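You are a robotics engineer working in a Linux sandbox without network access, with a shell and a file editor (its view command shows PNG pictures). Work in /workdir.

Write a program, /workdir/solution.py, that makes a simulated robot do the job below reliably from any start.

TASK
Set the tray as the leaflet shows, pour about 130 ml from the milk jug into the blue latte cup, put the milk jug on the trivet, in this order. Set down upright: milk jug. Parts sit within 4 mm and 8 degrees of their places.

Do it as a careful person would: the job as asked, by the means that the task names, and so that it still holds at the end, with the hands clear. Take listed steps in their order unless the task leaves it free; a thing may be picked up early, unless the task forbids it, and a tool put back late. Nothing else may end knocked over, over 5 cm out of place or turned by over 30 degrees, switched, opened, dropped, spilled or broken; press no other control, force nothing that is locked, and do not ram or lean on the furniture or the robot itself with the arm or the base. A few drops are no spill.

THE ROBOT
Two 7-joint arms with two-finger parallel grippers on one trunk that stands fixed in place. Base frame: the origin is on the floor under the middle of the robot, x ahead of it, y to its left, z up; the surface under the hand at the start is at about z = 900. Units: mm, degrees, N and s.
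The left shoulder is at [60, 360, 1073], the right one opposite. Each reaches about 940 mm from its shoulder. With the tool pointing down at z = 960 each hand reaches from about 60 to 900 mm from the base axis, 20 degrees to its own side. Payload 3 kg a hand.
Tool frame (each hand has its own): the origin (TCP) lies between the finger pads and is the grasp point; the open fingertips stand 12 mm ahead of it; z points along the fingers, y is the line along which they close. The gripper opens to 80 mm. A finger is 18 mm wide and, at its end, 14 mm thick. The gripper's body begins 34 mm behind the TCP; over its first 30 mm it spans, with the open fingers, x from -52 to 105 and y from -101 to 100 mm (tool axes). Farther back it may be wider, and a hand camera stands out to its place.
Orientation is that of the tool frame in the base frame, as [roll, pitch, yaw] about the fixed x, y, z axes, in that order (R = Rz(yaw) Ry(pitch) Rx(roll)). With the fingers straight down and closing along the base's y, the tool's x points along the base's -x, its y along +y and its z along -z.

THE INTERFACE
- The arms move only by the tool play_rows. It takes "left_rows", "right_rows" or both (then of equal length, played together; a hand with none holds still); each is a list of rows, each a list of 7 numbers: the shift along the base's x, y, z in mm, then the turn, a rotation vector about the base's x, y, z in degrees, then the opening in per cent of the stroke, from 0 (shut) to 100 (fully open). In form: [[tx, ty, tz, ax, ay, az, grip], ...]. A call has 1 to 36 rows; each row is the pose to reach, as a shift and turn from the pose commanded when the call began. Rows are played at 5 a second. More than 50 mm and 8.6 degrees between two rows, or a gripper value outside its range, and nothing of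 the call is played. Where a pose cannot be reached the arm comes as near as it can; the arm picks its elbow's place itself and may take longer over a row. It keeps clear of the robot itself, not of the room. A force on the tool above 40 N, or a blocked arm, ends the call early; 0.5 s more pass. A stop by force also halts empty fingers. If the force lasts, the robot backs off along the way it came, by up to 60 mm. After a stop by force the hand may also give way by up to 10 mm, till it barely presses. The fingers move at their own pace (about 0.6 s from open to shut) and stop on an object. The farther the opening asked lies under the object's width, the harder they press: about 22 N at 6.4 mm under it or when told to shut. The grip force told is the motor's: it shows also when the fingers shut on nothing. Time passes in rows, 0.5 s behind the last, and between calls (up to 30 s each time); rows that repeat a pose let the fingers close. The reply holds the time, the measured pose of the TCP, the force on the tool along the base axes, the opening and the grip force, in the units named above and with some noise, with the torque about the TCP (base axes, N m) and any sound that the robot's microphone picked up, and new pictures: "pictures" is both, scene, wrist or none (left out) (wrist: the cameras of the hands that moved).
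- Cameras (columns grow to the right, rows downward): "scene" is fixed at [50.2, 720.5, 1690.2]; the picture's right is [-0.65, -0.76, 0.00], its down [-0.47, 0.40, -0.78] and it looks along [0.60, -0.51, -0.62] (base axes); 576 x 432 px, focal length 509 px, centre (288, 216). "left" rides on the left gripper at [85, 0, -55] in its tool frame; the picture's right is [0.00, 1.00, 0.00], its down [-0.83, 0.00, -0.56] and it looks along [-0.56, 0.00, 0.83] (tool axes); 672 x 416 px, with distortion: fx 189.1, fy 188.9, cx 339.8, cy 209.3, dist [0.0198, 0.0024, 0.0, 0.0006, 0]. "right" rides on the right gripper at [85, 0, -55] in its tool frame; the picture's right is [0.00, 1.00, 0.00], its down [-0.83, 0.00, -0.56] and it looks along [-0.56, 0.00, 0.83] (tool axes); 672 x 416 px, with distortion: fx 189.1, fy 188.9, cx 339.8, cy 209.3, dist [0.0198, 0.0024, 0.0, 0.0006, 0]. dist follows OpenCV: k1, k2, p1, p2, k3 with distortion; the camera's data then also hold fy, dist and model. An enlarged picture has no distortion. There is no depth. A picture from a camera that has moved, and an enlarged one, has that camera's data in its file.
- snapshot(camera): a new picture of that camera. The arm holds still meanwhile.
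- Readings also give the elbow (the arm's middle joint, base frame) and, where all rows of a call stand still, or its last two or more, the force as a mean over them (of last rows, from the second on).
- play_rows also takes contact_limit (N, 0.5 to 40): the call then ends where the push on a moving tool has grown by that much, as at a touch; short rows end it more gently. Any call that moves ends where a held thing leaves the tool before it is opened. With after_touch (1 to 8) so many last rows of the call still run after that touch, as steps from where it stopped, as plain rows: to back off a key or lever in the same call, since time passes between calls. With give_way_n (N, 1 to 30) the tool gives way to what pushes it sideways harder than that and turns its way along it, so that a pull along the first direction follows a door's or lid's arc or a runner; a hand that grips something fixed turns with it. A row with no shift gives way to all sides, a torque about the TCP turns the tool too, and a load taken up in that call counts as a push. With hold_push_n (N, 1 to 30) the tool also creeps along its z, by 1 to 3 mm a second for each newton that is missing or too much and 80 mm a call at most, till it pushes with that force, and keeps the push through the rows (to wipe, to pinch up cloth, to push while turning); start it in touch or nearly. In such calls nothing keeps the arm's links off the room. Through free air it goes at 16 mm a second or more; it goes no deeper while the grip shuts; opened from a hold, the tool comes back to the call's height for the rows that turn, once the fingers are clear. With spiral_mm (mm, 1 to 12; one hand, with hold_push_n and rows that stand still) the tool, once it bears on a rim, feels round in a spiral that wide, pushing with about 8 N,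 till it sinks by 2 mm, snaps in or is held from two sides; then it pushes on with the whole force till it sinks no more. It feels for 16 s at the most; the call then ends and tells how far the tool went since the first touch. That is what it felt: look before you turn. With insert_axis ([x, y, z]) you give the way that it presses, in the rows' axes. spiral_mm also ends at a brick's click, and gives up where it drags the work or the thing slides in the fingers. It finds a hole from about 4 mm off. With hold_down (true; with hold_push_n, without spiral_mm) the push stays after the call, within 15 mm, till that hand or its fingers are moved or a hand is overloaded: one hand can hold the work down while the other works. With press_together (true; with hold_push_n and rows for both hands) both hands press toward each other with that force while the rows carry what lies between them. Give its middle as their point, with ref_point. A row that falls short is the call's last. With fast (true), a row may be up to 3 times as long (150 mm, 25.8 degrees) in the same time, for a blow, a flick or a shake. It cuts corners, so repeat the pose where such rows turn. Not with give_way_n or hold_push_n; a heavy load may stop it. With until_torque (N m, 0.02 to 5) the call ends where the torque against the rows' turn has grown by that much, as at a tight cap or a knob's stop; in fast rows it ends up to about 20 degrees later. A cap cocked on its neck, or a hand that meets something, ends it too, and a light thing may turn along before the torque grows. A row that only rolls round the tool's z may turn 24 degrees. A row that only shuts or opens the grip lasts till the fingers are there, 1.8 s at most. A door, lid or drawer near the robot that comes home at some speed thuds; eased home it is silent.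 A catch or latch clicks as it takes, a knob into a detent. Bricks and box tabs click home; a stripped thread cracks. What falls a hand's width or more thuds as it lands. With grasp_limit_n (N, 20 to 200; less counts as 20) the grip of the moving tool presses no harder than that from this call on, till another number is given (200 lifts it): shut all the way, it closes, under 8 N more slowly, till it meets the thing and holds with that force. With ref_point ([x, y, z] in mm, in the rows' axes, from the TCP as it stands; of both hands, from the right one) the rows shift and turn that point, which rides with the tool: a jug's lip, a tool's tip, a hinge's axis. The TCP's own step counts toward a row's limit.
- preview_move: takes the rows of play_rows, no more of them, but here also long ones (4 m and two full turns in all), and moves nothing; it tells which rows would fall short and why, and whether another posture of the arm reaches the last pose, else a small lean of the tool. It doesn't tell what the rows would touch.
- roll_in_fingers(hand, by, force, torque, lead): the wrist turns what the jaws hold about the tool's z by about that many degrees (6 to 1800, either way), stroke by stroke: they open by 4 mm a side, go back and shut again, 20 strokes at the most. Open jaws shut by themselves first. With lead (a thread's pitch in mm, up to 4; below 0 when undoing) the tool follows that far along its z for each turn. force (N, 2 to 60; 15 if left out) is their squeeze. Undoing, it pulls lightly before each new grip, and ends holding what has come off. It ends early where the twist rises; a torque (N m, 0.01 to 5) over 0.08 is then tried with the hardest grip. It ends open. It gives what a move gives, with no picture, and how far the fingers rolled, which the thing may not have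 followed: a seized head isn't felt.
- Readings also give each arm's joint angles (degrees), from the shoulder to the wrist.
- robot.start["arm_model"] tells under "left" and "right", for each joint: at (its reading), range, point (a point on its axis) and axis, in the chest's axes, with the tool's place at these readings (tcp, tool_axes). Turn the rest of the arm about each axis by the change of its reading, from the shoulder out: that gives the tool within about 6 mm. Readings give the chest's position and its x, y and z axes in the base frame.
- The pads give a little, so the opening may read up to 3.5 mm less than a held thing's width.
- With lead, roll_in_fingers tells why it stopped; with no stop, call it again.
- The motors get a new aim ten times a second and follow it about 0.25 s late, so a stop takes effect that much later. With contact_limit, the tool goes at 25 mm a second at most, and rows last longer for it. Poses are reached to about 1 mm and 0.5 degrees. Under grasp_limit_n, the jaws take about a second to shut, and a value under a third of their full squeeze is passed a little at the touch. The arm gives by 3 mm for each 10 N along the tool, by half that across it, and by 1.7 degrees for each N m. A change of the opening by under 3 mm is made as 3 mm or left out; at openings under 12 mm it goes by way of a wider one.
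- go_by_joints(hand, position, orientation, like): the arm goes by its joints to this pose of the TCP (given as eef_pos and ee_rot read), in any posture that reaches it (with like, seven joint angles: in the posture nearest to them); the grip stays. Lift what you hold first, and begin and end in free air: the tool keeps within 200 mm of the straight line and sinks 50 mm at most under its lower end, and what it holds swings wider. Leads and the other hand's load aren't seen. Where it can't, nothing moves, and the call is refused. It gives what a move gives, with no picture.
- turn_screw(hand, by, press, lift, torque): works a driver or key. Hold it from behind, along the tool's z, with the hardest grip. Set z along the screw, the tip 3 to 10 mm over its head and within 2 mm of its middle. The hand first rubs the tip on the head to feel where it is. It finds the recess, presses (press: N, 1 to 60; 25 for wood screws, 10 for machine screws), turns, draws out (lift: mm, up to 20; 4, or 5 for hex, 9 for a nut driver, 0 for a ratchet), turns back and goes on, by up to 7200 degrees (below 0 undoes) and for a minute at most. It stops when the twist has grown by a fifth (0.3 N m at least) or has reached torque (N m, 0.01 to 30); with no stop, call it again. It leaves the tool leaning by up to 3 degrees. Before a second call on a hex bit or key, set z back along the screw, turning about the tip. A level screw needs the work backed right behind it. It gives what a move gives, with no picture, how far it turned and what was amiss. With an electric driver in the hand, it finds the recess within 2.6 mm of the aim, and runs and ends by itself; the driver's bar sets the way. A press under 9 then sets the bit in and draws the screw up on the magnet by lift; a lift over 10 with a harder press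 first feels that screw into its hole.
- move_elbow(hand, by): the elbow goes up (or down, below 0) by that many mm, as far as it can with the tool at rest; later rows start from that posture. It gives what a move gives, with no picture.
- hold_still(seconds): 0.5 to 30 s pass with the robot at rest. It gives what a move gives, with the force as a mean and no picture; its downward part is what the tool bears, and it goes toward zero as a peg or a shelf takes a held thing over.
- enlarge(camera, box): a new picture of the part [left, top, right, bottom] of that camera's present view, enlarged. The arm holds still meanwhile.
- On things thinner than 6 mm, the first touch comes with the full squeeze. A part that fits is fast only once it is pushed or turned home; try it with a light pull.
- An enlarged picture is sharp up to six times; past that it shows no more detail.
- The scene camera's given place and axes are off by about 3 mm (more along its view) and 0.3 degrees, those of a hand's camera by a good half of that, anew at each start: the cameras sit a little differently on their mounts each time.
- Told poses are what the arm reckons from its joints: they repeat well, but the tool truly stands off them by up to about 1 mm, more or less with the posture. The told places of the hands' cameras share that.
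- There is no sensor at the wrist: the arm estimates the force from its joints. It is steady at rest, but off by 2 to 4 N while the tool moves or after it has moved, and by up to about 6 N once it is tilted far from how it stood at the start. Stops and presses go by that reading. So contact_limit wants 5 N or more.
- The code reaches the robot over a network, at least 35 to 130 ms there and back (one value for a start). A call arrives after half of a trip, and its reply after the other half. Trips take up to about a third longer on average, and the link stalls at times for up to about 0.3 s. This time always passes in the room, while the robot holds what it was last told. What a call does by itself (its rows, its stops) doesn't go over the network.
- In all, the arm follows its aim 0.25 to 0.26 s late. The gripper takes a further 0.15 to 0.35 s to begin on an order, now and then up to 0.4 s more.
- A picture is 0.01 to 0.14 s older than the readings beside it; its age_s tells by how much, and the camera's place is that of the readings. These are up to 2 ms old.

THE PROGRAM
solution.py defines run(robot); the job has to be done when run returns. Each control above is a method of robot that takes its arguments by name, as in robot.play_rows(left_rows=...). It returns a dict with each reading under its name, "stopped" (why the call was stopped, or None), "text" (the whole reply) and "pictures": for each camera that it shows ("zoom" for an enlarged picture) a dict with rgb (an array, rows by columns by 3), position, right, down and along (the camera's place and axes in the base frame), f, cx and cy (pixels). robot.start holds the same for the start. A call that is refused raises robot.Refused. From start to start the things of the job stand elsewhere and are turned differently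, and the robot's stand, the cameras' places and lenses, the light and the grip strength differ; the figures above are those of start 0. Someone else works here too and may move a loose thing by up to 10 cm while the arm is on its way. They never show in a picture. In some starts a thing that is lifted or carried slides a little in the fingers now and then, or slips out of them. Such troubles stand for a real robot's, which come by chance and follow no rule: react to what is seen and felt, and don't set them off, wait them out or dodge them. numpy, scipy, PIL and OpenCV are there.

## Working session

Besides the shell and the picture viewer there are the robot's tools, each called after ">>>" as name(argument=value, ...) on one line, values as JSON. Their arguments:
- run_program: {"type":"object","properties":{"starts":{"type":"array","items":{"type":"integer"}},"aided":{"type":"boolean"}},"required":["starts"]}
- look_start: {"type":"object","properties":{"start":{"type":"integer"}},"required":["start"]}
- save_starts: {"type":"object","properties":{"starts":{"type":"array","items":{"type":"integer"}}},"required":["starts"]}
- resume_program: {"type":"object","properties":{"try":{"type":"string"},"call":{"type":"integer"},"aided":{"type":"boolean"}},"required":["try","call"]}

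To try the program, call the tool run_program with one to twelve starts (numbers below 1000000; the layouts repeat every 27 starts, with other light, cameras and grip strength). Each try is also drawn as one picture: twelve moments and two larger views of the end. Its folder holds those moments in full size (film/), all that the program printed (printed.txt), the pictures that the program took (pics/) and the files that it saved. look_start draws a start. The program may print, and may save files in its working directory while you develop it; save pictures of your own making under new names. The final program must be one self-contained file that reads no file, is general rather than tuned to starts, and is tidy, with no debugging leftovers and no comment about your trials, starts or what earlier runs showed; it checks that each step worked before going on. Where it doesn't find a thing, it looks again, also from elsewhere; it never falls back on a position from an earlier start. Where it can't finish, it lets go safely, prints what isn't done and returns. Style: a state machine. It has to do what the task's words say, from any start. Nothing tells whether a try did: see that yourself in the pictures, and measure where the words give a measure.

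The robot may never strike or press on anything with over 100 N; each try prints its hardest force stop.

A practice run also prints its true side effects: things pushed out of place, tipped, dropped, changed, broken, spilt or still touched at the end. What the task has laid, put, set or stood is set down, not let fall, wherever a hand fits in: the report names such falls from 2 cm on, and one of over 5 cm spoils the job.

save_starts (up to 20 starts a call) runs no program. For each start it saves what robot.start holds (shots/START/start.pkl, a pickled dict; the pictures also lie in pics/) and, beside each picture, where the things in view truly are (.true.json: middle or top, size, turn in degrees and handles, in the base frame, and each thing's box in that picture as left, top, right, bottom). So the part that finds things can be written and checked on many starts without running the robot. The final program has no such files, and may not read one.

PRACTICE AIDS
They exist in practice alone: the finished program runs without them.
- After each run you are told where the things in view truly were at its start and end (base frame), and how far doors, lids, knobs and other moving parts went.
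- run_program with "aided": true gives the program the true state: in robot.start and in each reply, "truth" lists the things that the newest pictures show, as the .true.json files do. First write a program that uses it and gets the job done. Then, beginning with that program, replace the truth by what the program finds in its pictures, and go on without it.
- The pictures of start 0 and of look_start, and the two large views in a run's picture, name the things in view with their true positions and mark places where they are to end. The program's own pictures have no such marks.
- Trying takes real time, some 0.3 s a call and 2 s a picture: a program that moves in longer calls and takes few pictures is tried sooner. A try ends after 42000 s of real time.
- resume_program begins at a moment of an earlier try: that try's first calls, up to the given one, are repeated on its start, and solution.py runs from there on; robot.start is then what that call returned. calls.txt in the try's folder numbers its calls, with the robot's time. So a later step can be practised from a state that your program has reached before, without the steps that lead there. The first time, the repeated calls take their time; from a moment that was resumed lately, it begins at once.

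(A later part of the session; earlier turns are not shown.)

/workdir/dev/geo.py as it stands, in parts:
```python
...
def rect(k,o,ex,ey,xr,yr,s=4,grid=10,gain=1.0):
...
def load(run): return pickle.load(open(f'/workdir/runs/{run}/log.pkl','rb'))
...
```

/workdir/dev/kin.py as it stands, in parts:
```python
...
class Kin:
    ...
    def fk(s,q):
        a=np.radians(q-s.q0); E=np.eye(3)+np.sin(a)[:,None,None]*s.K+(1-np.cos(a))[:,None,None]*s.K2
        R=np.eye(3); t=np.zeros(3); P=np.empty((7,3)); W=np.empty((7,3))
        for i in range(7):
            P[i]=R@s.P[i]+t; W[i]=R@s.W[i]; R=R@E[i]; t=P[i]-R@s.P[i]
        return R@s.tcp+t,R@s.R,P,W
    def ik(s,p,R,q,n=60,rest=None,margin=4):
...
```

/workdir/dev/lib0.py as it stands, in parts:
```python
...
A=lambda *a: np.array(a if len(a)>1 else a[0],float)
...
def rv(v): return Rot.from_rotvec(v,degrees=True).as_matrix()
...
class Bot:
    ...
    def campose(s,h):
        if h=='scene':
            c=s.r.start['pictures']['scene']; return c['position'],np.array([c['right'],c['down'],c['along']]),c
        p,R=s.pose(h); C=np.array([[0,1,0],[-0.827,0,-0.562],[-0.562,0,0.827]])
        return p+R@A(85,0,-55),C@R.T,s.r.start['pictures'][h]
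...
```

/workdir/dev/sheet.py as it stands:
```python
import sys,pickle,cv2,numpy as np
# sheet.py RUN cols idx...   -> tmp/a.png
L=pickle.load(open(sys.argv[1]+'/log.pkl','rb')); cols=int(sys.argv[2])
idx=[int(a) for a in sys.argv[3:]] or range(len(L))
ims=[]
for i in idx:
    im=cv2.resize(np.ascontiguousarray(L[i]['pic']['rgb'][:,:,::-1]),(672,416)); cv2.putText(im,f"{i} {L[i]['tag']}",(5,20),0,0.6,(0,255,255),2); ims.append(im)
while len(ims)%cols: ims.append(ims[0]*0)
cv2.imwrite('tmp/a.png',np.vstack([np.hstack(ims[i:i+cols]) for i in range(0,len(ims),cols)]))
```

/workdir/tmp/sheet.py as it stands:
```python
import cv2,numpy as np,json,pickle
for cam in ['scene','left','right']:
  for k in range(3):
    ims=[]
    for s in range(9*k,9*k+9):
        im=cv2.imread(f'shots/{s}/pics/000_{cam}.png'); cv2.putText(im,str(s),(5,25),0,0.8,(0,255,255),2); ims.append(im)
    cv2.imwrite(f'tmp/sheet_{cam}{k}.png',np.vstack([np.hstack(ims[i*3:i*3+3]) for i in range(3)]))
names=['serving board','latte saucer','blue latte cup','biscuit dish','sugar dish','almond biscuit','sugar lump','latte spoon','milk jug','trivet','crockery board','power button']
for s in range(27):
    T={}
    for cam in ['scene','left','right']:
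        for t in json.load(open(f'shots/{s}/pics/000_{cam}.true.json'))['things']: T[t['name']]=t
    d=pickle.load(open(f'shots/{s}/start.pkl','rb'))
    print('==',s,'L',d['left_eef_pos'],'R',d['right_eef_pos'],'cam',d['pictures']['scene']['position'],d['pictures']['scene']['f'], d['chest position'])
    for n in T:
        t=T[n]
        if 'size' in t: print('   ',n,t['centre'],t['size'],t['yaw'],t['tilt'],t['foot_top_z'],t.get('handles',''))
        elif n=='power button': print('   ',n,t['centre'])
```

View /workdir/tmp/a.png

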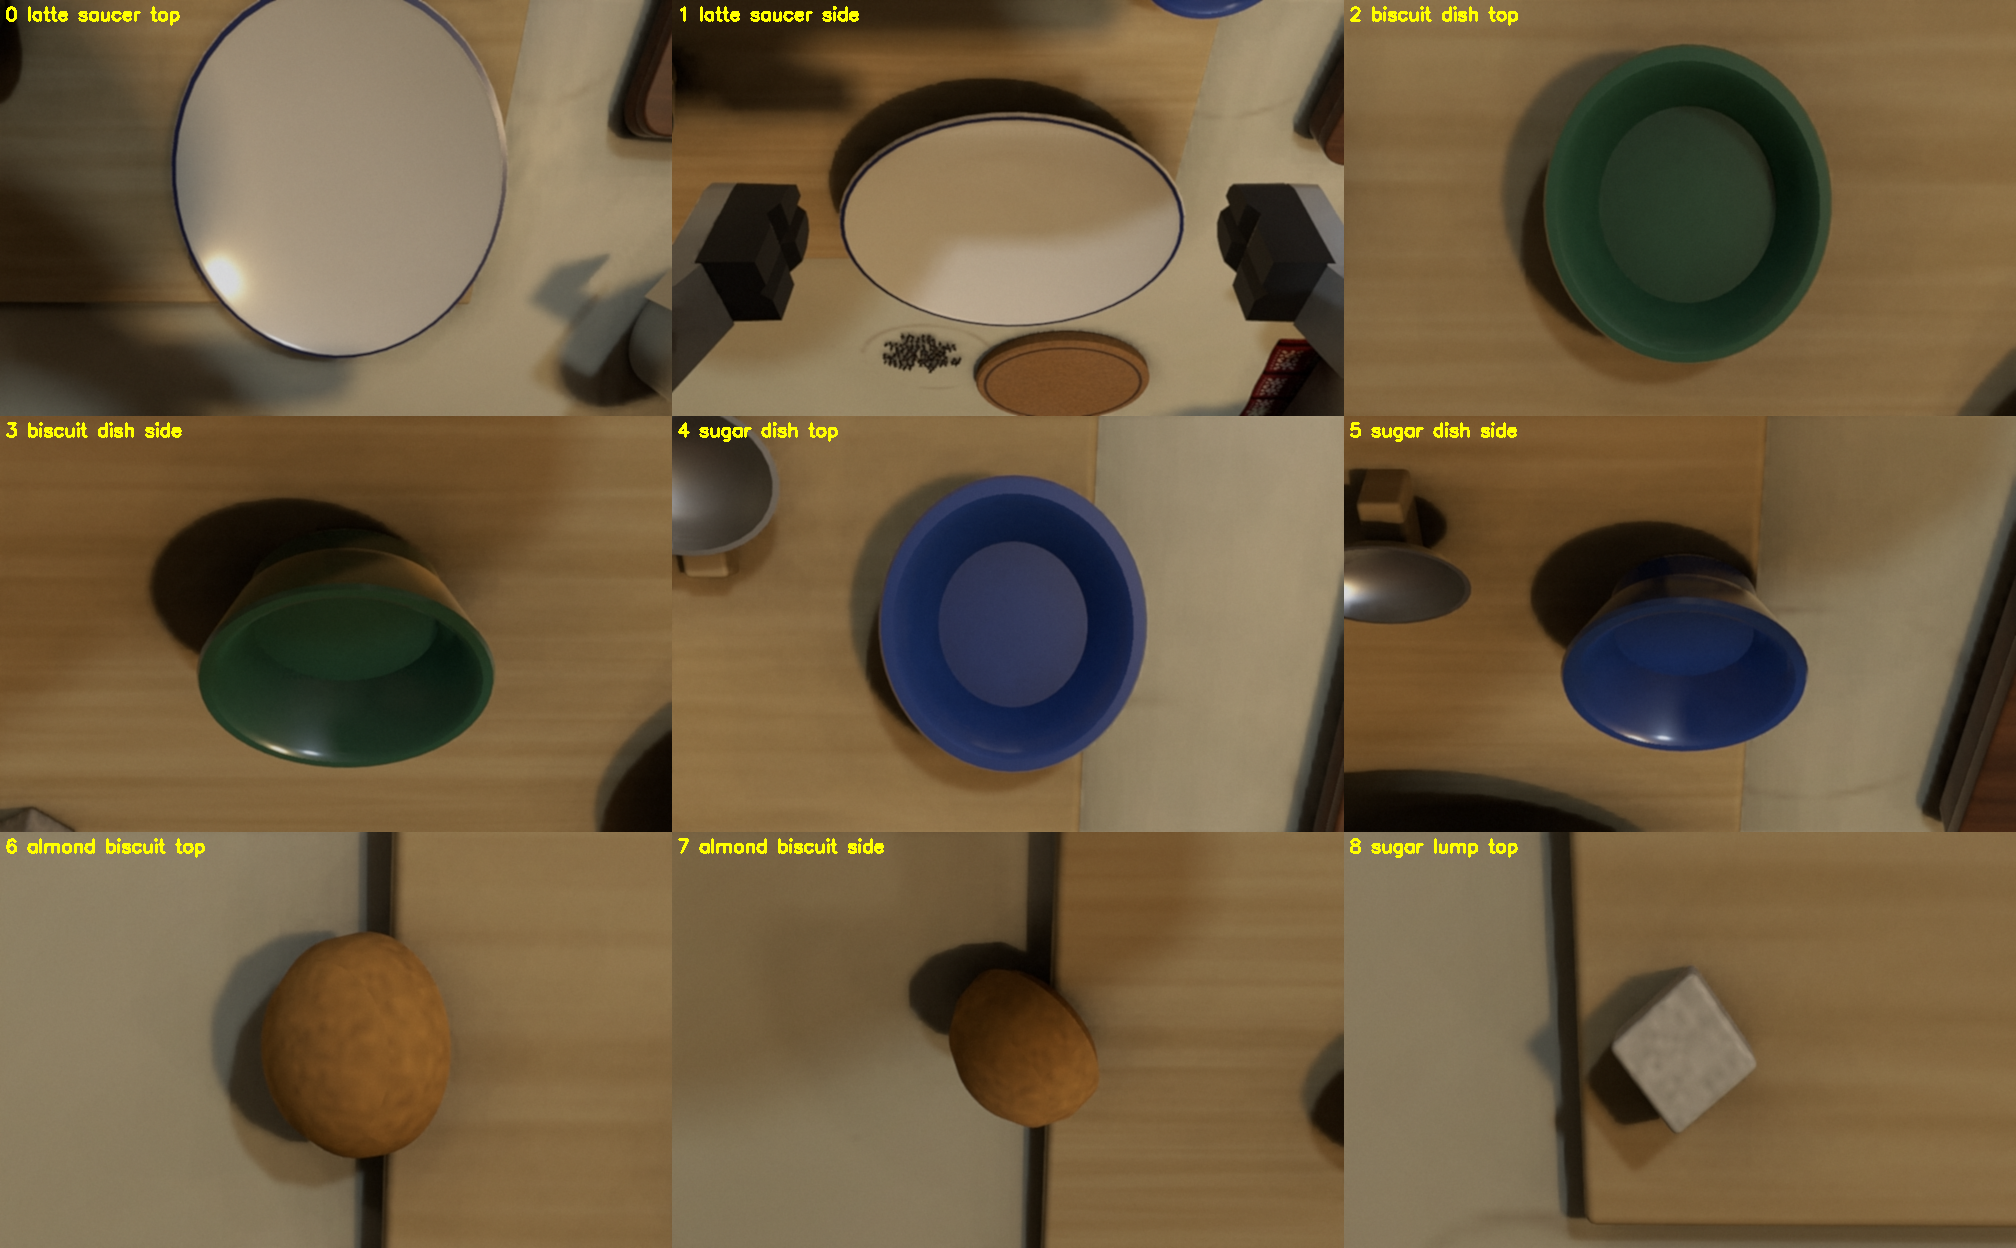

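```bash
cd /workdir; cat dev/e6.py; cat > tmp/fit.py <<'E'
import sys,pickle,numpy as np
sys.path.insert(0,'dev')
from kin import Kin
from lib0 import *
np.set_printoptions(precision=0,suppress=True,linewidth=200)
st=pickle.load(open('shots/0/start.pkl','rb'))
print(st['arm_model']['right'])
M=pickle.load(open('runs/010_start0/moves.pkl','rb'))
for h,q0,rows,q1,dt in M:
    k=Kin(st,h); q=A(q0); p0,R0,_,_=k.fk(q)
    for r in rows:
        for f in (1,):
            q,e=k.ik(p0+A(r[:3]),rv(r[3:6])@R0,q)
    print(h[0],len(rows),'%.1f'%dt,A(q0),A(q1),'diff',A(q1)-q)
E
python3 tmp/fit.py
```

```text
def main(b):
    b.move('left',(400,500,1300),tool(20))
    h='right'
    for p,R in [((700,-300,1050),tool(0)),((500,-100,1050),tool(0,0,60)),((600,100,1120),tool(40,20,0)),((450,-450,1030),tool(0,0,-80)),((650,-250,1050),tool(70,35,90)),((560,-100,1150),tool(20,5,90)),((560,120,1150),tool(-10,25,90)),((560,-150,1150),tool(20,0,90)),((560,-350,1150),tool(0,0,0)),((700,-200,1150),tool(20,0,120)),((700,-200,1150),tool(40,20,180)),((650,-150,1150),tool(80,60,180)),((650,-150,1150),tool(92,88,180)),((500,100,1150),tool(92,88,180)),((500,100,1150),ry(55)@tool(92,88,180))]:
        b.move(h,p,R); print(b.last['time_s'],b.last[h+'_joint angles'],np.round(b.pose(h)[0]-p,1))
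    r=b.r.move_elbow(hand=h,by=-60); b.up(r); print(b.last[h+'_joint angles'])
    b.move(h,(500,100,1150),tool(92,88,180)); print(b.last[h+'_joint angles'])
    for d in [(.5,0,0),(.5,0,0),(0,.5,0),(0,.5,0),(0,0,.5),(-.5,0,0),(0,0,0),(0,0,0),(0,0,0),(2,0,0),(-2,0,0)]:
        p=b.pose(h)[0]; b.up(b.r.play_rows(right_rows=[[*d,0,0,0,100]])); print(d,np.round(b.pose(h)[0]-p,1),b.last['time_s'])
{'at': [2.89, -7.69, -0.94, 93.46, -0.13, 94.25, 1.96], 'range': [[-164.0, 164.0], [-99.0, 99.0], [-164.0, 164.0], [6.0, 174.0], [-164.0, 164.0], [-33.0, 179.0], [-209.0, 119.0]], 'point': [[60.0, -360.0, 0.0], [60.0, -360.0, 0.0], [17.8, -362.1, 313.2], [99.5, -359.4, 324.2], [476.1, -346.7, 434.8], [476.1, -346.7, 434.8], [564.0, -343.8, 327.8]], 'axis': [[0.0, 0.0, 1.0], [-0.0504, 0.9987, 0.0], [-0.1337, -0.0067, 0.991], [-0.0341, 0.9994, 0.0022], [0.9967, 0.0339, 0.0739], [-0.034, 0.9994, -0.0001], [-0.0002, -0.0001, -1.0]], 'slides': [False, False, False, False, False, False, False], 'tcp': [564.0, -343.8, 227.8], 'tool_axes': [[-1.0, 0.0002, 0.0002], [0.0002, 1.0, -0.0001], [-0.0002, -0.0001, -1.0]]}
l 10 2.6 [ 10. -14.   9.  93.   2. 100.  19.] [ -4. -32. -12. 115.  -7.  96.   5.] diff [-1.  0.  0. -0.  0. -0. -0.]
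r 9 2.3 [ 3. -8. -1. 94. -0. 94.  2.] [ 5. 18.  1. 98. -0. 64.  6.] diff [-0.  0.  0. -0. -0.  0.  0.]
r 11 2.8 [ 5. 18.  1. 98. -0. 64.  6.] [ 20.  -5.  11. 128.   1.  57.  90.] diff [-1. -0.  1.  0. -0. -0.  0.]
r 18 4.1 [ 20.  -5.  11. 128.   1.  57.  90.] [23. 18. 20. 95. -9. 49.  5.] diff [-0.  0.  0. -0. -0.  1.  0.]
r 18 4.2 [23. 18. 20. 95. -9. 49.  5.] [ -3. -23. -10. 149.  -5.  54. -89.] diff [ 2. -0. -2. -0. -0.  0.  1.]
r 18 4.2 [ -3. -23. -10. 149.  -5.  54. -89.] [  5.   5.  -1. 120.  45.  49.  -5.] diff [ 0.  0. -0. -0. -0.  1.  0.]
r 10 2.6 [  5.   5.  -1. 120.  45.  49.  -5.] [ 14.  -3.  13. 111.  -0.  66.  98.] diff [-1. -0.  1. -0. -0.  0.  0.]
r 7 4.6 [ 14.  -3.  13. 111.  -0.  66.  98.] [-74. -71.  78.  87.  61.  79. 114.] diff [-180. -140.  179.    0.    2.    1.   -1.]
r 9 2.3 [-74. -71.  78.  87.  61.  79. 114.] [-77. -50.  73. 107.  47.  91.  59.] diff [ 0. -0. -0. -0. -0.  0. -0.]
r 12 3.0 [-77. -50.  73. 107.  47.  91.  59.] [-75. -30.  64. 118.  27.  78. -20.] diff [-0.  0.  0. -0. -0.  0.  0.]
r 18 4.1 [-75. -30.  64. 118.  27.  78. -20.] [-113.  -50.   94.   79.   50.   95.   89.] diff [-0. -0.  0. -0. -0.  0.  0.]
r 8 2.2 [-113.  -50.   94.   79.   50.   95.   89.] [-100.  -50.   84.   98.   67.   79.  118.] diff [  7.  24.  15.   1. -22. -21.   3.]
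r 10 2.5 [-100.  -50.   84.   98.   67.   79.  118.] [-98. -26.  93. 112.  88.  84.  68.] diff [-0.  0.  0. -0. -0.  0. -0.]
r 6 1.8 [-98. -26.  93. 112.  88.  84.  68.] [-125.  -29.  115.  110.  106.  110.   58.] diff [ 0. -0. -0. -0.  0.  0.  1.]
r 9 2.4 [-125.  -29.  115.  110.  106.  110.   58.] [-82.  -8. 114. 125. 113.  70.  50.] diff [ 2. -0. -2.  0.  0. -0. -0.]
r 10 2.5 [-82.  -8. 114. 125. 113.  70.  50.] [-88.  -9. 119. 124. 115.  74. 104.] diff [-2.  0.  2.  0.  0. -0. -0.]
r 10 2.5 [-68. -39.  90. 127. 133.  96. 117.] [-67. -45.  87. 128. 135.  97.  66.] diff [ 1.  9.  2. -1. -6. -5. -5.]
```

```bash
cd /workdir; cat > tmp/t2.py <<'E'
import json,glob,numpy as np
for s in range(27):
    T={}
    for f in glob.glob(f'shots/{s}/pics/*.true.json'):
        j=json.load(open(f)); 
        for t in (j['things'] if isinstance(j,dict) else j): T[t['name']]=t
        if s==0 and 'scene' in f: print(str(j)[:1500])
    c=np.array(T['blue latte cup']['centre'][:2]); j=np.array(T['milk jug']['centre'][:2]); t=np.array(T['serving board']['centre'][:2])
    oth={k:(v['centre'],v.get('yaw')) for k,v in T.items() if k in('power button','service leaflet')}
    if 'power button' in T:
        p=np.array(T['power button']['centre'][:2]); print(s,p,'cup',c-p,'jug',j-p,'tray',t-p,oth.get('service leaflet'))
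    else: print(s,list(T)[10:])
E
python3 tmp/t2.py; python3 dev/sheet.py runs/007_start0 2 0 1 2 3
```

```text
{'time_s': 0.0, 'things': [{'name': 'serving board', 'centre': [594.0, 74.0, 908.0], 'size': [330.0, 190.0, 16.0], 'yaw': -93.0, 'tilt': 0, 'foot_top_z': [900.0, 916.0], 'box': [265, 208, 427, 318]}, {'name': 'latte saucer', 'centre': [707.0, -218.0, 920.0], 'size': [140.0, 140.0, 21.0], 'yaw': 81.0, 'tilt': 0, 'foot_top_z': [910.0, 931.0], 'box': [367, 165, 421, 195]}, {'name': 'blue latte cup', 'centre': [776.0, 134.0, 932.0], 'size': [135.0, 100.0, 65.0], 'yaw': 110.0, 'tilt': 0, 'foot_top_z': [900.0, 965.0], 'box': [256, 193, 299, 234]}, {'name': 'biscuit dish', 'centre': [632.0, -361.0, 921.0], 'size': [58.0, 58.0, 22.0], 'yaw': 99.0, 'tilt': 0, 'foot_top_z': [910.0, 932.0], 'box': [440, 166, 462, 182]}, {'name': 'sugar dish', 'centre': [577.0, -161.0, 919.0], 'size': [48.0, 48.0, 19.0], 'yaw': -8.0, 'tilt': 0, 'foot_top_z': [910.0, 929.0], 'box': [411, 206, 431, 221]}, {'name': 'almond biscuit', 'centre': [615.0, -464.0, 916.0], 'size': [33.0, 33.0, 19.0], 'yaw': -100.0, 'tilt': 38, 'foot_top_z': [897.0, 935.0], 'box': [470, 161, 482, 171]}, {'name': 'sugar lump', 'centre': [725.0, -440.0, 918.0], 'size': [16.0, 16.0, 16.0], 'yaw': -141.0, 'tilt': 0, 'foot_top_z': [910.0, 926.0], 'box': [436, 148, 442, 156]}, {'name': 'latte spoon', 'centre': [553.0, -261.0, 923.0], 'size': [120.0, 22.0, 8.0], 'yaw': -90.0, 'tilt': 0, 'foot_top_z': [919.0, 927.0], 'box': [437, 192, 468, 212]}, {'name': 'milk jug', 'centre': [765.0, -13.0, 955.0], 'size': [133.0, 88.0, 110.0], 'yaw': -11
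0 [902. 174.] cup [-126.  -40.] jug [-137. -187.] tray [-308. -100.] None
1 [852. 374.] cup [-126.  -40.] jug [-142. -195.] tray [-301.  -99.] None
2 [752. 324.] cup [-126.  -40.] jug [-137. -188.] tray [-307. -110.] None
3 [802. 324.] cup [-136.  -34.] jug [-136. -197.] tray [-317.  -99.] None
4 [852. 274.] cup [-127.  -41.] jug [-137. -188.] tray [-307.  -98.] None
5 ['crockery board']
6 [902. 224.] cup [-126.  -40.] jug [-137. -188.] tray [-297. -114.] None
7 ['crockery board']
8 [902. 324.] cup [-126.  -40.] jug [-137. -188.] tray [-297. -114.] None
9 [852. 174.] cup [-126.  -40.] jug [-137. -188.] tray [-313. -114.] None
10 [902. 274.] cup [-126.  -40.] jug [-137. -188.] tray [-308.  -97.] None
11 [802. 224.] cup [-126.  -40.] jug [-137. -188.] tray [-297. -114.] None
12 ['crockery board', 'dose dial']
13 [852. 324.] cup [-126.  -40.] jug [-137. -188.] tray [-307. -126.] None
14 [902. 374.] cup [-126.  -40.] jug [-137. -188.] tray [-308.  -94.] None
15 [852. 174.] cup [-126.  -40.] jug [-137. -187.] tray [-297. -114.] None
16 []
17 ['crockery board', 'dose dial', 'service leaflet']
18 [852. 324.] cup [-126.  -40.] jug [-138. -199.] tray [-313.  -92.] None
19 [802. 224.] cup [-126.  -40.] jug [-137. -188.] tray [-307. -112.] None
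20 [902. 274.] cup [-126.  -40.] jug [-137. -188.] tray [-302. -102.] None
21 [852. 324.] cup [-128.  -38.] jug [-137. -187.] tray [-316. -108.] None
22 [802. 274.] cup [-126.  -40.] jug [-137. -188.] tray [-297. -114.] None
23 [902. 324.] cup [-126.  -40.] jug [-137. -188.] tray [-297. -114.] None
24 [802. 224.] cup [-130.  -41.] jug [-137. -188.] tray [-305. -117.] None
25 [852. 324.] cup [-126.  -40.] jug [-137. -188.] tray [-297. -114.] None
26 [902. 324.] cup [-126.  -40.] jug [-134. -196.] tray [-311.  -93.] None
```

View /workdir/tmp/a.png

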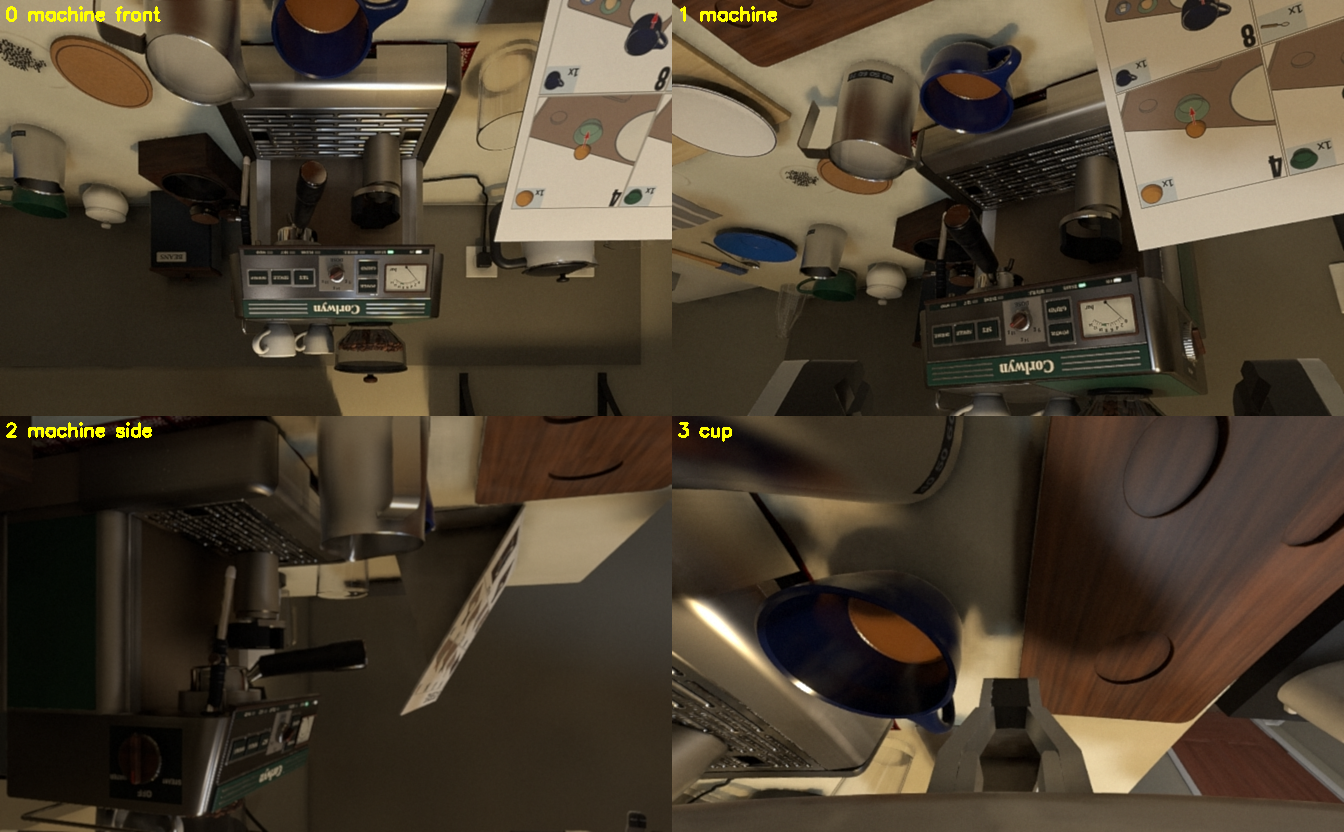

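```bash
mkdir -p /workdir/src; cd /workdir
cat > src/10_geometry.py <<'E'
# ---------------------------------------------------------------- geometry

UP = np.array([0.0, 0.0, 1.0])
DOWN = np.diag([-1.0, 1.0, -1.0])


def vec(*values):
    return np.array(values if len(values) > 1 else values[0], float)


def length(v):
    return np.linalg.norm(v, axis=-1)


def unit(v):
    return v / np.maximum(length(v), 1e-9)[..., None]


def wrapped(angle, period=360.0):
    return (angle + period / 2) % period - period / 2


def bearing(v):
    return np.degrees(np.arctan2(v[..., 1], v[..., 0]))


def frame(position=(0, 0, 0), axes=np.eye(3)):
    """Poses are 4 x 4 matrices; all helpers also take stacks of them."""
    position = np.asarray(position, float)
    pose = np.zeros(np.broadcast_shapes(position.shape[:-1], axes.shape[:-2]) + (4, 4))
    pose[..., :3, :3], pose[..., :3, 3], pose[..., 3, 3] = axes, position, 1.0
    return pose


def shift(x=0.0, y=0.0, z=0.0):
    return frame(np.stack(np.broadcast_arrays(x, y, z), -1))


def turn(rotation_vector):
    v = np.array(rotation_vector, float)
    axes = Rotation.from_rotvec(v.reshape(-1, 3), degrees=True).as_matrix()
    return frame(axes=axes.reshape(v.shape + (3,)))


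def rx(angle):
    return turn(np.multiply.outer(angle, (1, 0, 0)))


def ry(angle):
    return turn(np.multiply.outer(angle, (0, 1, 0)))


def rz(angle):
    return turn(np.multiply.outer(angle, (0, 0, 1)))


def place_of(pose):
    return pose[..., :3, 3]


def yaw_of(pose):
    return bearing(pose[..., :3, 0])


def tilt_of(pose):
    return np.degrees(np.arccos(np.clip(pose[..., 2, 2], -1, 1)))


def inverse(pose):
    return np.linalg.inv(pose)


def apply(pose, points):
    return points @ np.swapaxes(pose[..., :3, :3], -1, -2) + pose[..., None, :3, 3]


def at(pose, x=0.0, y=0.0, z=0.0):
    return place_of(pose @ shift(x, y, z))


def turn_between(a, b):
    """The rotation vector, in base axes, that takes the axes of a to those of b."""
    change = b[..., :3, :3] @ np.swapaxes(a[..., :3, :3], -1, -2)
    return Rotation.from_matrix(change.reshape(-1, 3, 3)).as_rotvec(degrees=True).reshape(change.shape[:-1])


def lean_and_spin(pose):
    """Splits a pose's rotation into turn(lean) @ rz(spin)."""
    lean = unit(np.cross(UP, pose[..., :3, 2])) * tilt_of(pose)[..., None]
    return lean, yaw_of(turn(-lean) @ pose)


def upright(pose):
    return frame(place_of(pose)) @ rz(lean_and_spin(pose)[1])


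def glide(a, b, count, long_way=False):
    """Poses on the way from a to b. Lean and spin blend apart, so what is upright stays so."""
    (lean_a, spin_a), (lean_b, spin_b) = lean_and_spin(a), lean_and_spin(b)
    spin = wrapped(spin_b - spin_a)
    if long_way:
        spin = spin - 360 * np.sign(spin)
    part = np.arange(1, count + 1) / count

    def blend(first, last):
        return first[..., None, :] + (last - first)[..., None, :] * part[:, None]

    return (frame(blend(place_of(a), place_of(b))) @ turn(blend(lean_a, lean_b))
            @ rz(np.asarray(spin_a)[..., None] + np.asarray(spin)[..., None] * part))


def grid(*choices):
    """Every combination of the choices, as one flat array for each."""
    return [g.ravel().astype(float) for g in np.meshgrid(*choices, indexing="ij")]


def hand_axes(heading=0.0, tilt=0.0, roll=0.0):
    """Fingers down, then leant toward the heading; at roll 0 the camera trails the fingers."""
    return rz(heading) @ ry(-np.asarray(tilt)) @ frame(axes=DOWN) @ rz(roll)


class Solid:
    """A box or a cylinder that the hands keep clear of, by a margin."""

    def __init__(self, pose, half, is_round, margin=0.0):
        self.pose, self.half, self.is_round, self.margin = pose, vec(half), is_round, margin

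    def placed(self, pose, margin=0.0):
        return Solid(pose @ self.pose, self.half, self.is_round, self.margin + margin)

    def gap(self, points):
        local = (points - place_of(self.pose)) @ self.pose[:3, :3]
        x, y, z = np.moveaxis(np.abs(local) - self.half, -1, 0)
        if self.is_round:
            x, y = np.hypot(local[..., 0], local[..., 1]) - self.half[0], np.minimum(z, 0)
        outside = np.sqrt(np.maximum(x, 0) ** 2 + np.maximum(y, 0) ** 2 + np.maximum(z, 0) ** 2)
        return outside + np.minimum(np.maximum(np.maximum(x, y), z), 0) - self.margin

    def skin(self, spacing=24.0):
        """Points spread over the surface."""
        steps = [np.linspace(-h, h, int(2 * h / spacing) + 2) for h in self.half]
        if self.is_round:
            angle, z = grid(np.linspace(0, 2 * np.pi, int(7 * self.half[0] / spacing) + 6), steps[2])
            points = np.stack([self.half[0] * np.cos(angle), self.half[0] * np.sin(angle), z], -1)
        else:
            points = np.stack(grid(*steps), -1)
            points = points[(np.abs(points) > self.half - 1e-6).any(1)]
        return apply(self.pose, points)


def box(x, y, z, margin=0.0):
    span = vec(x, y, z)
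    return Solid(frame(span.mean(1)), np.abs(span[:, 1] - span[:, 0]) / 2, False, margin)


def disc(radius, z, margin=0.0):
    return Solid(shift(z=np.mean(z)), (radius, radius, (z[1] - z[0]) / 2), True, margin)


def rod(a, b, radius, margin=0.0):
    a, b = vec(a), vec(b)
    along = unit(b - a)
    lean = unit(np.cross(UP, along)) * np.degrees(np.arccos(along[2]))
    return Solid(frame((a + b) / 2) @ turn(lean), (radius, radius, length(b - a) / 2), True, margin)


def clearance(solids, points, radius=0.0):
    """The least gap between the solids and each set of points (or of balls with that radius)."""
    gaps = [(solid.gap(points) - radius).min(-1) for solid in solids]
    return np.min(gaps, 0) if gaps else np.full(points.shape[:-2], np.inf)
E
cat > src/20_arm.py <<'E'
# ---------------------------------------------------------------- arms

FULL_OPENING = 80.0
FINGERTIP = 12.5
PAD_MIDDLE = 4.0
EMPTY = frame(axes=DOWN)
HAND_BODY = np.concatenate([solid.skin() for solid in (
    box((-20, 20), (-101, 101), (-34, -56)),
    box((-30, 30), (-101, 101), (-56, -112)),
    box((-52, -30), (-18, 18), (-45, -80)),
    box((30, 105), (-18, 18), (-45, -80)),
    disc(50, (-230, -112)),
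    box((-25, 25), (-95, -50), (-115, -160)))])
LINK_RADIUS = 66.0
READY_JOINTS = (0, -20, 0, 108, 0, 88, 0)


class Trouble(Exception):
    """A step did not go as it should."""


def hand_skin(opening):
    """Points on the hand, in the tool frame."""
    x, side, z = grid((-9, 9), (-1, 1), (FINGERTIP, -4.5, -22))
    inner = np.stack([x, side * opening / 2, z], -1)
    outer = np.stack([x, side * (opening / 2 + np.where(z < -10, 25, 14)), z], -1)
    return np.concatenate([inner, outer, HAND_BODY])


class Kinematics:
    """Foretells the joint angles along a path: the arm moves its joints as little as it can."""

    def __init__(self, start, side):
        model = start["arm_model"][side]
        chest = frame(start["chest position"], vec(start["chest axes"]).T)
        self.zero, self.limits = vec(model["at"]), vec(model["range"]).T
        self.points = apply(chest, vec(model["point"]))
        self.axes = unit(vec(model["axis"]) @ chest[:3, :3].T)
        self.tool = chest @ frame(model["tcp"], vec(model["tool_axes"]).T)
        self.cross = np.cross(np.eye(3), self.axes[:, None, :])

    def forward(self, joints):
        """The tool poses, and the points and axes of the joints, for a stack of joint angles."""
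        angle = np.radians(joints - self.zero)[..., None, None]
        turns = np.eye(3) + np.sin(angle) * self.cross + (1 - np.cos(angle)) * (self.cross @ self.cross)
        points, axes = np.empty((2, len(joints), 7, 3))
        rotation, offset = np.eye(3), np.zeros(3)
        for i in range(7):
            points[:, i], axes[:, i] = rotation @ self.points[i] + offset, rotation @ self.axes[i]
            rotation = rotation @ turns[:, i]
            offset = points[:, i] - rotation @ self.points[i]
        return frame(offset, rotation) @ self.tool, points, axes

    def track(self, joints, paths):
        """The joint angles along each path, and how much the worst posture on it strains the arm."""
        joints = np.array(np.broadcast_to(joints, (len(paths), 7)))
        history, strain = [], np.zeros(len(paths))
        for goal in np.swapaxes(paths, 0, 1):
            for _ in range(3):
                pose, points, axes = self.forward(joints)
                twist = np.cross(pose[:, :3, :3], goal[:, :3, :3], axis=1).sum(2) / 2
                error = np.concatenate([(place_of(goal) - place_of(pose)) / 300, twist], 1)
                rates = np.concatenate([np.cross(axes, place_of(pose)[:, None] - points) / 300, axes], 2)
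                pull = np.linalg.solve(np.swapaxes(rates, 1, 2) @ rates + 1e-3 * np.eye(6), error[..., None])
                joints = joints + np.clip(np.degrees(rates @ pull)[..., 0], -25, 25)
            history.append(joints)
            strain = np.maximum(strain, self.strain(joints) + np.where(length(error) > 0.006, np.inf, 0))
        return np.stack(history, 1), strain

    def strain(self, joints):
        """Grows toward a joint's limit, a stretched elbow and a straight wrist."""
        low, high = self.limits
        room = np.concatenate([joints - low - 5, high - joints - 5, 2 * (joints[:, [3]] - 38), joints[:, [5]] - 12], 1)
        return np.where(room.min(1) < 0, np.inf, (np.maximum(1 - room / 25, 0) ** 2).sum(1))

    def links(self, joints):
        """The middles of balls that cover the forearm and the wrist."""
        points = self.forward(joints)[1]
        part = np.linspace(0, 1, 6)[:, None]
        return points[:, [3]] * (1 - part) + points[:, [4]] * part


class Link:
    """Calls the robot and keeps its newest readings."""

    def __init__(self, robot):
        self.robot, self.readings = robot, dict(robot.start)

    def call(self, name, **arguments):
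        try:
            reply = getattr(self.robot, name)(**arguments)
        except self.robot.Refused as refusal:
            raise Trouble(f"{name} was refused: {refusal}") from None
        self.readings.update(reply)
        return reply


class Arm:
    def __init__(self, link, side):
        self.link, self.side = link, side
        self.kinematics = Kinematics(link.readings, side)
        self.asked_opening = self.opening
        self.held, self.in_hand = None, EMPTY

    def reading(self, name):
        return self.link.readings[f"{self.side}_{name}"]

    @property
    def pose(self):
        axes = Rotation.from_euler("xyz", self.reading("ee_rot"), degrees=True).as_matrix()
        return frame(self.reading("eef_pos"), axes)

    @property
    def joints(self):
        return vec(self.reading("joint angles"))

    @property
    def opening(self):
        return self.reading("opening")

    def solids(self):
        """This arm as an obstacle to the other."""
        pose, points, _ = self.kinematics.forward(self.joints[None])
        elbow, wrist = points[0, 3], points[0, 4]
        hand = box((-55, 105), (-101, 101), (-260, FINGERTIP))
        return [hand.placed(pose[0], 25), rod(elbow, wrist + 60 * unit(wrist - elbow), 80, 25),
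                rod(points[0, 0], elbow, 80, 25)]

    def play(self, poses, **options):
        """Plays one call. Returns why it was stopped, if it was."""
        now = self.pose
        grip = np.full((len(poses), 1), 100 * self.asked_opening / FULL_OPENING)
        rows = np.concatenate([place_of(poses) - place_of(now), turn_between(now, poses), grip], 1)
        return self.link.call("play_rows", **{f"{self.side}_rows": rows.round(3).tolist()}, **options)["stopped"]

    def set_opening(self, opening, rows=2):
        self.asked_opening = float(np.clip(opening, 0, FULL_OPENING))
        self.play(np.array([self.pose] * rows))

    def follow(self, path, pace=1.0, touch=None):
        """Moves the tool along the poses, easing in and out. Returns whether it ended at a touch."""
        path = np.concatenate([[self.pose], np.reshape(path, (-1, 4, 4))])
        steps, turns = np.diff(place_of(path), axis=0), turn_between(path[:-1], path[1:])
        rows = np.maximum(np.maximum(length(steps) / 36, length(turns) / 6.2) / pace, 1e-6)
        clock = np.concatenate([[0], np.cumsum(rows)])
        calls = int(np.ceil(clock[-1] / 34))
        count = int(np.ceil(clock[-1] / calls))
        part = np.arange(1, count + 1) / count
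        if touch is None:
            part = 0.4 * part + 0.6 * part ** 2 * (3 - 2 * part)
        for call in range(calls):
            index = np.interp((call + part) * clock[-1] / calls, clock, np.arange(len(path)))
            before = np.minimum(index.astype(int), len(steps) - 1)
            share = (index - before)[:, None]
            poses = frame(place_of(path[before]) + share * steps[before],
                          (turn(share * turns[before]) @ path[before])[:, :3, :3])
            stopped = self.play(poses, **({"contact_limit": touch} if touch else {}))
            if stopped and touch:
                return True
            if stopped:
                raise Trouble(f"the {self.side} arm was stopped: {stopped}")
            if length(place_of(self.pose) - place_of(poses[-1])) > 8 or length(turn_between(self.pose, poses[-1])) > 4:
                raise Trouble(f"the {self.side} arm fell short")
        return False

    def settle_at(self, pose, pace=0.5):
        """Goes to a near pose, and once more if it stands off."""
        self.follow(pose, pace)
        if length(place_of(self.pose) - place_of(pose)) > 0.6:
            self.follow(pose, pace)

    def rate(self, goals, joints=None, in_hand=None):
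        """What it costs to bring the tool to each goal, and the joint angles there."""
        joints = np.broadcast_to(self.joints if joints is None else joints, (len(goals), 7))
        in_hand = self.in_hand if in_hand is None else in_hand
        starts = self.kinematics.forward(joints)[0]
        costs, ends = [], []
        for long_way in (False, True):
            paths = glide(starts @ in_hand, goals @ in_hand, 14, long_way) @ inverse(in_hand)[..., None, :, :]
            history, strain = self.kinematics.track(joints, paths)
            costs.append(strain + np.abs(history[:, -1] - joints).max(1) / 600)
            ends.append(history[:, -1])
        return np.min(costs, 0), np.array(ends)[np.argmin(costs, 0), np.arange(len(goals))]

    def skin(self):
        load = [apply(self.in_hand, solid.skin(16)) for solid in SHAPES.get(self.held, ())]
        return np.concatenate([hand_skin(max(self.asked_opening, self.opening))] + load)

    def route(self, goal, solids):
        """The lowest free way to the goal: up or back, across and down. None if there is none."""
        a, b = self.pose @ self.in_hand, goal @ self.in_hand
        shoulder = self.kinematics.points[0]
        corners = []
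        for rise, inward in ((0, 0), (30, 0), (70, 0), (40, 90), (130, 0), (130, 130), (220, 130), (220, 260)):
            height = max(a[2, 3], b[2, 3]) + rise
            pair = []
            for end in (a, b):
                back = inward * unit(shoulder[:2] - place_of(end)[:2])
                pair.append(shift(*back, height - end[2, 3]) @ end)
            corners.append(pair)
        first, second = np.swapaxes(corners, 0, 1)
        paths = np.concatenate([np.concatenate(
            [glide(a, first, 5), glide(first, second, 24, long_way), glide(second, b, 5)], 1)
            for long_way in (False, True)]) @ inverse(self.in_hand)
        history, strain = self.kinematics.track(self.joints, paths)
        costs = strain + np.tile(np.arange(len(corners)), 2) * 0.05 + np.abs(history[:, -1] - self.joints).max(1) / 600
        skin = self.skin()
        for i in np.argsort(costs):
            if np.isinf(costs[i]):
                break
            path = np.concatenate([[self.pose], paths[i]])
            links = self.kinematics.links(np.concatenate([[self.joints], history[i]]))
            if self.keeps_clear(solids, apply(path, skin), 0) and self.keeps_clear(solids, links, LINK_RADIUS):
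                return paths[i]
        return None

    @staticmethod
    def keeps_clear(solids, points, radius):
        """Whether a way keeps its distance from each solid, or at least as much as its ends do."""
        for solid in solids:
            gaps = solid.gap(points).min(1) - radius
            if gaps.min() < min(12, gaps[0] - 1.5, gaps[-1] - 1.5):
                return False
        return True
E
cat > src/05_things.py <<'E'
E
rm src/05_things.py
python3 - <<'E'
import json,glob
for f in glob.glob('/workdir/shots/17/pics/*.true.json'):
    for t in json.load(open(f))['things']:
        if 'leaf' in t['name'] or 'board' in t['name'] or 'dial' in t['name']: print(t)
E
cd /workdir; python3 dev/sheet.py runs/005_start0 2 12 14 16 25
```

```text
{'name': 'serving board', 'centre': [601.0, 210.0, 908.0], 'size': [330.0, 190.0, 16.0], 'yaw': -90.0, 'tilt': 0, 'foot_top_z': [900.0, 916.0], 'box': [254, 199, 354, 275]}
{'name': 'crockery board', 'centre': [651.0, -148.0, 909.0], 'size': [310.0, 240.0, 19.0], 'yaw': -88.0, 'tilt': 0, 'foot_top_z': [900.0, 919.0], 'box': [300, 153, 403, 214]}
{'name': 'dose dial', 'centre': [893.0, 281.0, 1176.0], 'handles': [[889.0, 281.0, 1177.0]], 'moves': 'turns', 'axis': [0.97, 0.0, -0.26], 'pivot': [899.0, 281.0, 1175.0], 'now': 60.0, 'shut_open': [0.0, 60.0], 'box': [209, 136, 217, 143]}
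{'name': 'service leaflet', 'centre': [631.0, 619.0, 1033.0], 'size': [420.0, 193.0, 265.0], 'yaw': -82.0, 'tilt': 0, 'foot_top_z': [900.0, 1165.0], 'box': [116, 183, 271, 371]}
{'name': 'serving board', 'centre': [601.0, 210.0, 908.0], 'size': [330.0, 190.0, 16.0], 'yaw': -90.0, 'tilt': 0, 'foot_top_z': [900.0, 916.0], 'box': [443, 106, 680, 205]}
{'name': 'crockery board', 'centre': [651.0, -148.0, 909.0], 'size': [310.0, 240.0, 19.0], 'yaw': -88.0, 'tilt': 0, 'foot_top_z': [900.0, 919.0], 'box': [283, 126, 447, 228]}
{'name': 'dose dial', 'centre': [893.0, 281.0, 1176.0], 'handles': [[889.0, 281.0, 1177.0]], 'moves': 'turns', 'axis': [0.97, 0.0, -0.26], 'pivot': [899.0, 281.0, 1175.0], 'now': 60.0, 'shut_open': [0.0, 60.0]}
{'name': 'service leaflet', 'centre': [631.0, 619.0, 1033.0], 'size': [420.0, 193.0, 265.0], 'yaw': -82.0, 'tilt': 0, 'foot_top_z': [900.0, 1165.0], 'box': [588, 138, 699, 229]}
{'name': 'serving board', 'centre': [601.0, 210.0, 908.0], 'size': [330.0, 190.0, 16.0], 'yaw': -90.0, 'tilt': 0, 'foot_top_z': [900.0, 916.0], 'box': [221, 159, 376, 231]}
{'name': 'crockery board', 'centre': [651.0, -148.0, 909.0], 'size': [310.0, 240.0, 19.0], 'yaw': -88.0, 'tilt': 0, 'foot_top_z': [900.0, 919.0], 'box': [55, 166, 241, 250]}
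{'name': 'dose dial', 'centre': [893.0, 281.0, 1176.0], 'handles': [[889.0, 281.0, 1177.0]], 'moves': 'turns', 'axis': [0.97, 0.0, -0.26], 'pivot': [899.0, 281.0, 1175.0], 'now': 60.0, 'shut_open': [0.0, 60.0]}
{'name': 'service leaflet', 'centre': [631.0, 619.0, 1033.0], 'size': [420.0, 193.0, 265.0], 'yaw': -82.0, 'tilt': 0, 'foot_top_z': [900.0, 1165.0], 'box': [382, 156, 703, 352]}
```

View /workdir/tmp/a.png

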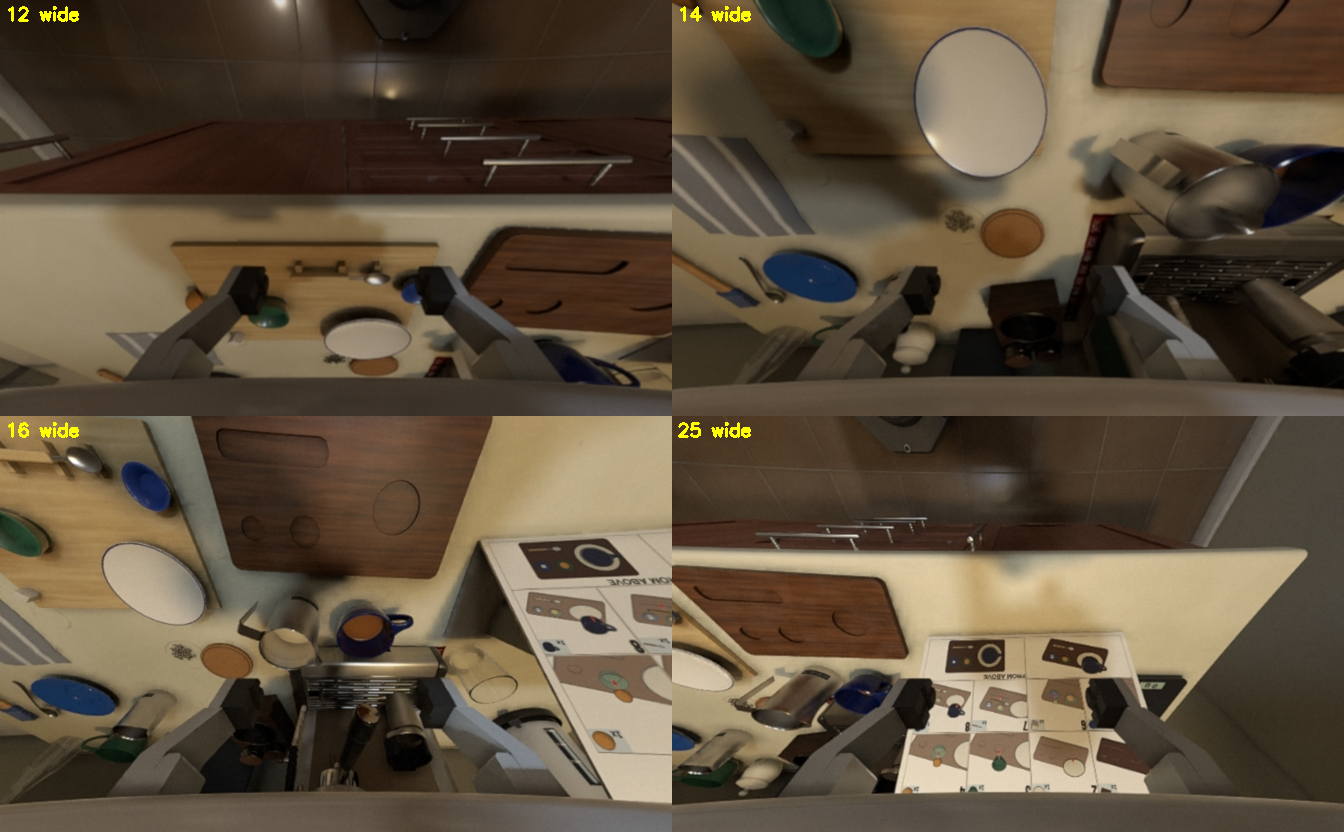

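```bash
cd /workdir; cat > tmp/t3.py <<'E'
import sys,pickle,json,glob,cv2,numpy as np
sys.path.insert(0,'dev')
from geo import *
ims=[]
for s in range(27):
    T={}
    for f in glob.glob(f'shots/{s}/pics/*.true.json'):
        for t in json.load(open(f))['things']: T[t['name']]=t
    st=pickle.load(open(f'shots/{s}/start.pkl','rb')); k=st['pictures']['left']
    j=A(T['milk jug']['centre']); o=A(j[0]+137,j[1]+188,900)
    im=rect(k,o,(0,-1,0),(1,0,0),(-560,60),(-460,60),s=0.36,grid=0,gain=1.2)
    for x in range(-500,60,100): cv2.line(im,(int((x+560)*.36),0),(int((x+560)*.36),400),(0,255,255),1)
    for y in range(-400,60,100): cv2.line(im,(0,int((60-y)*.36)),(400,int((60-y)*.36)),(0,255,255),1)
    cv2.putText(im,str(s),(3,14),0,0.5,(0,0,255),2); ims.append(im)
ims.append(ims[0]*0)
cv2.imwrite('tmp/a.png',np.vstack([np.hstack(ims[i:i+7]) for i in range(0,28,7)]))
E
python3 tmp/t3.py
```

```text
(no output)
```

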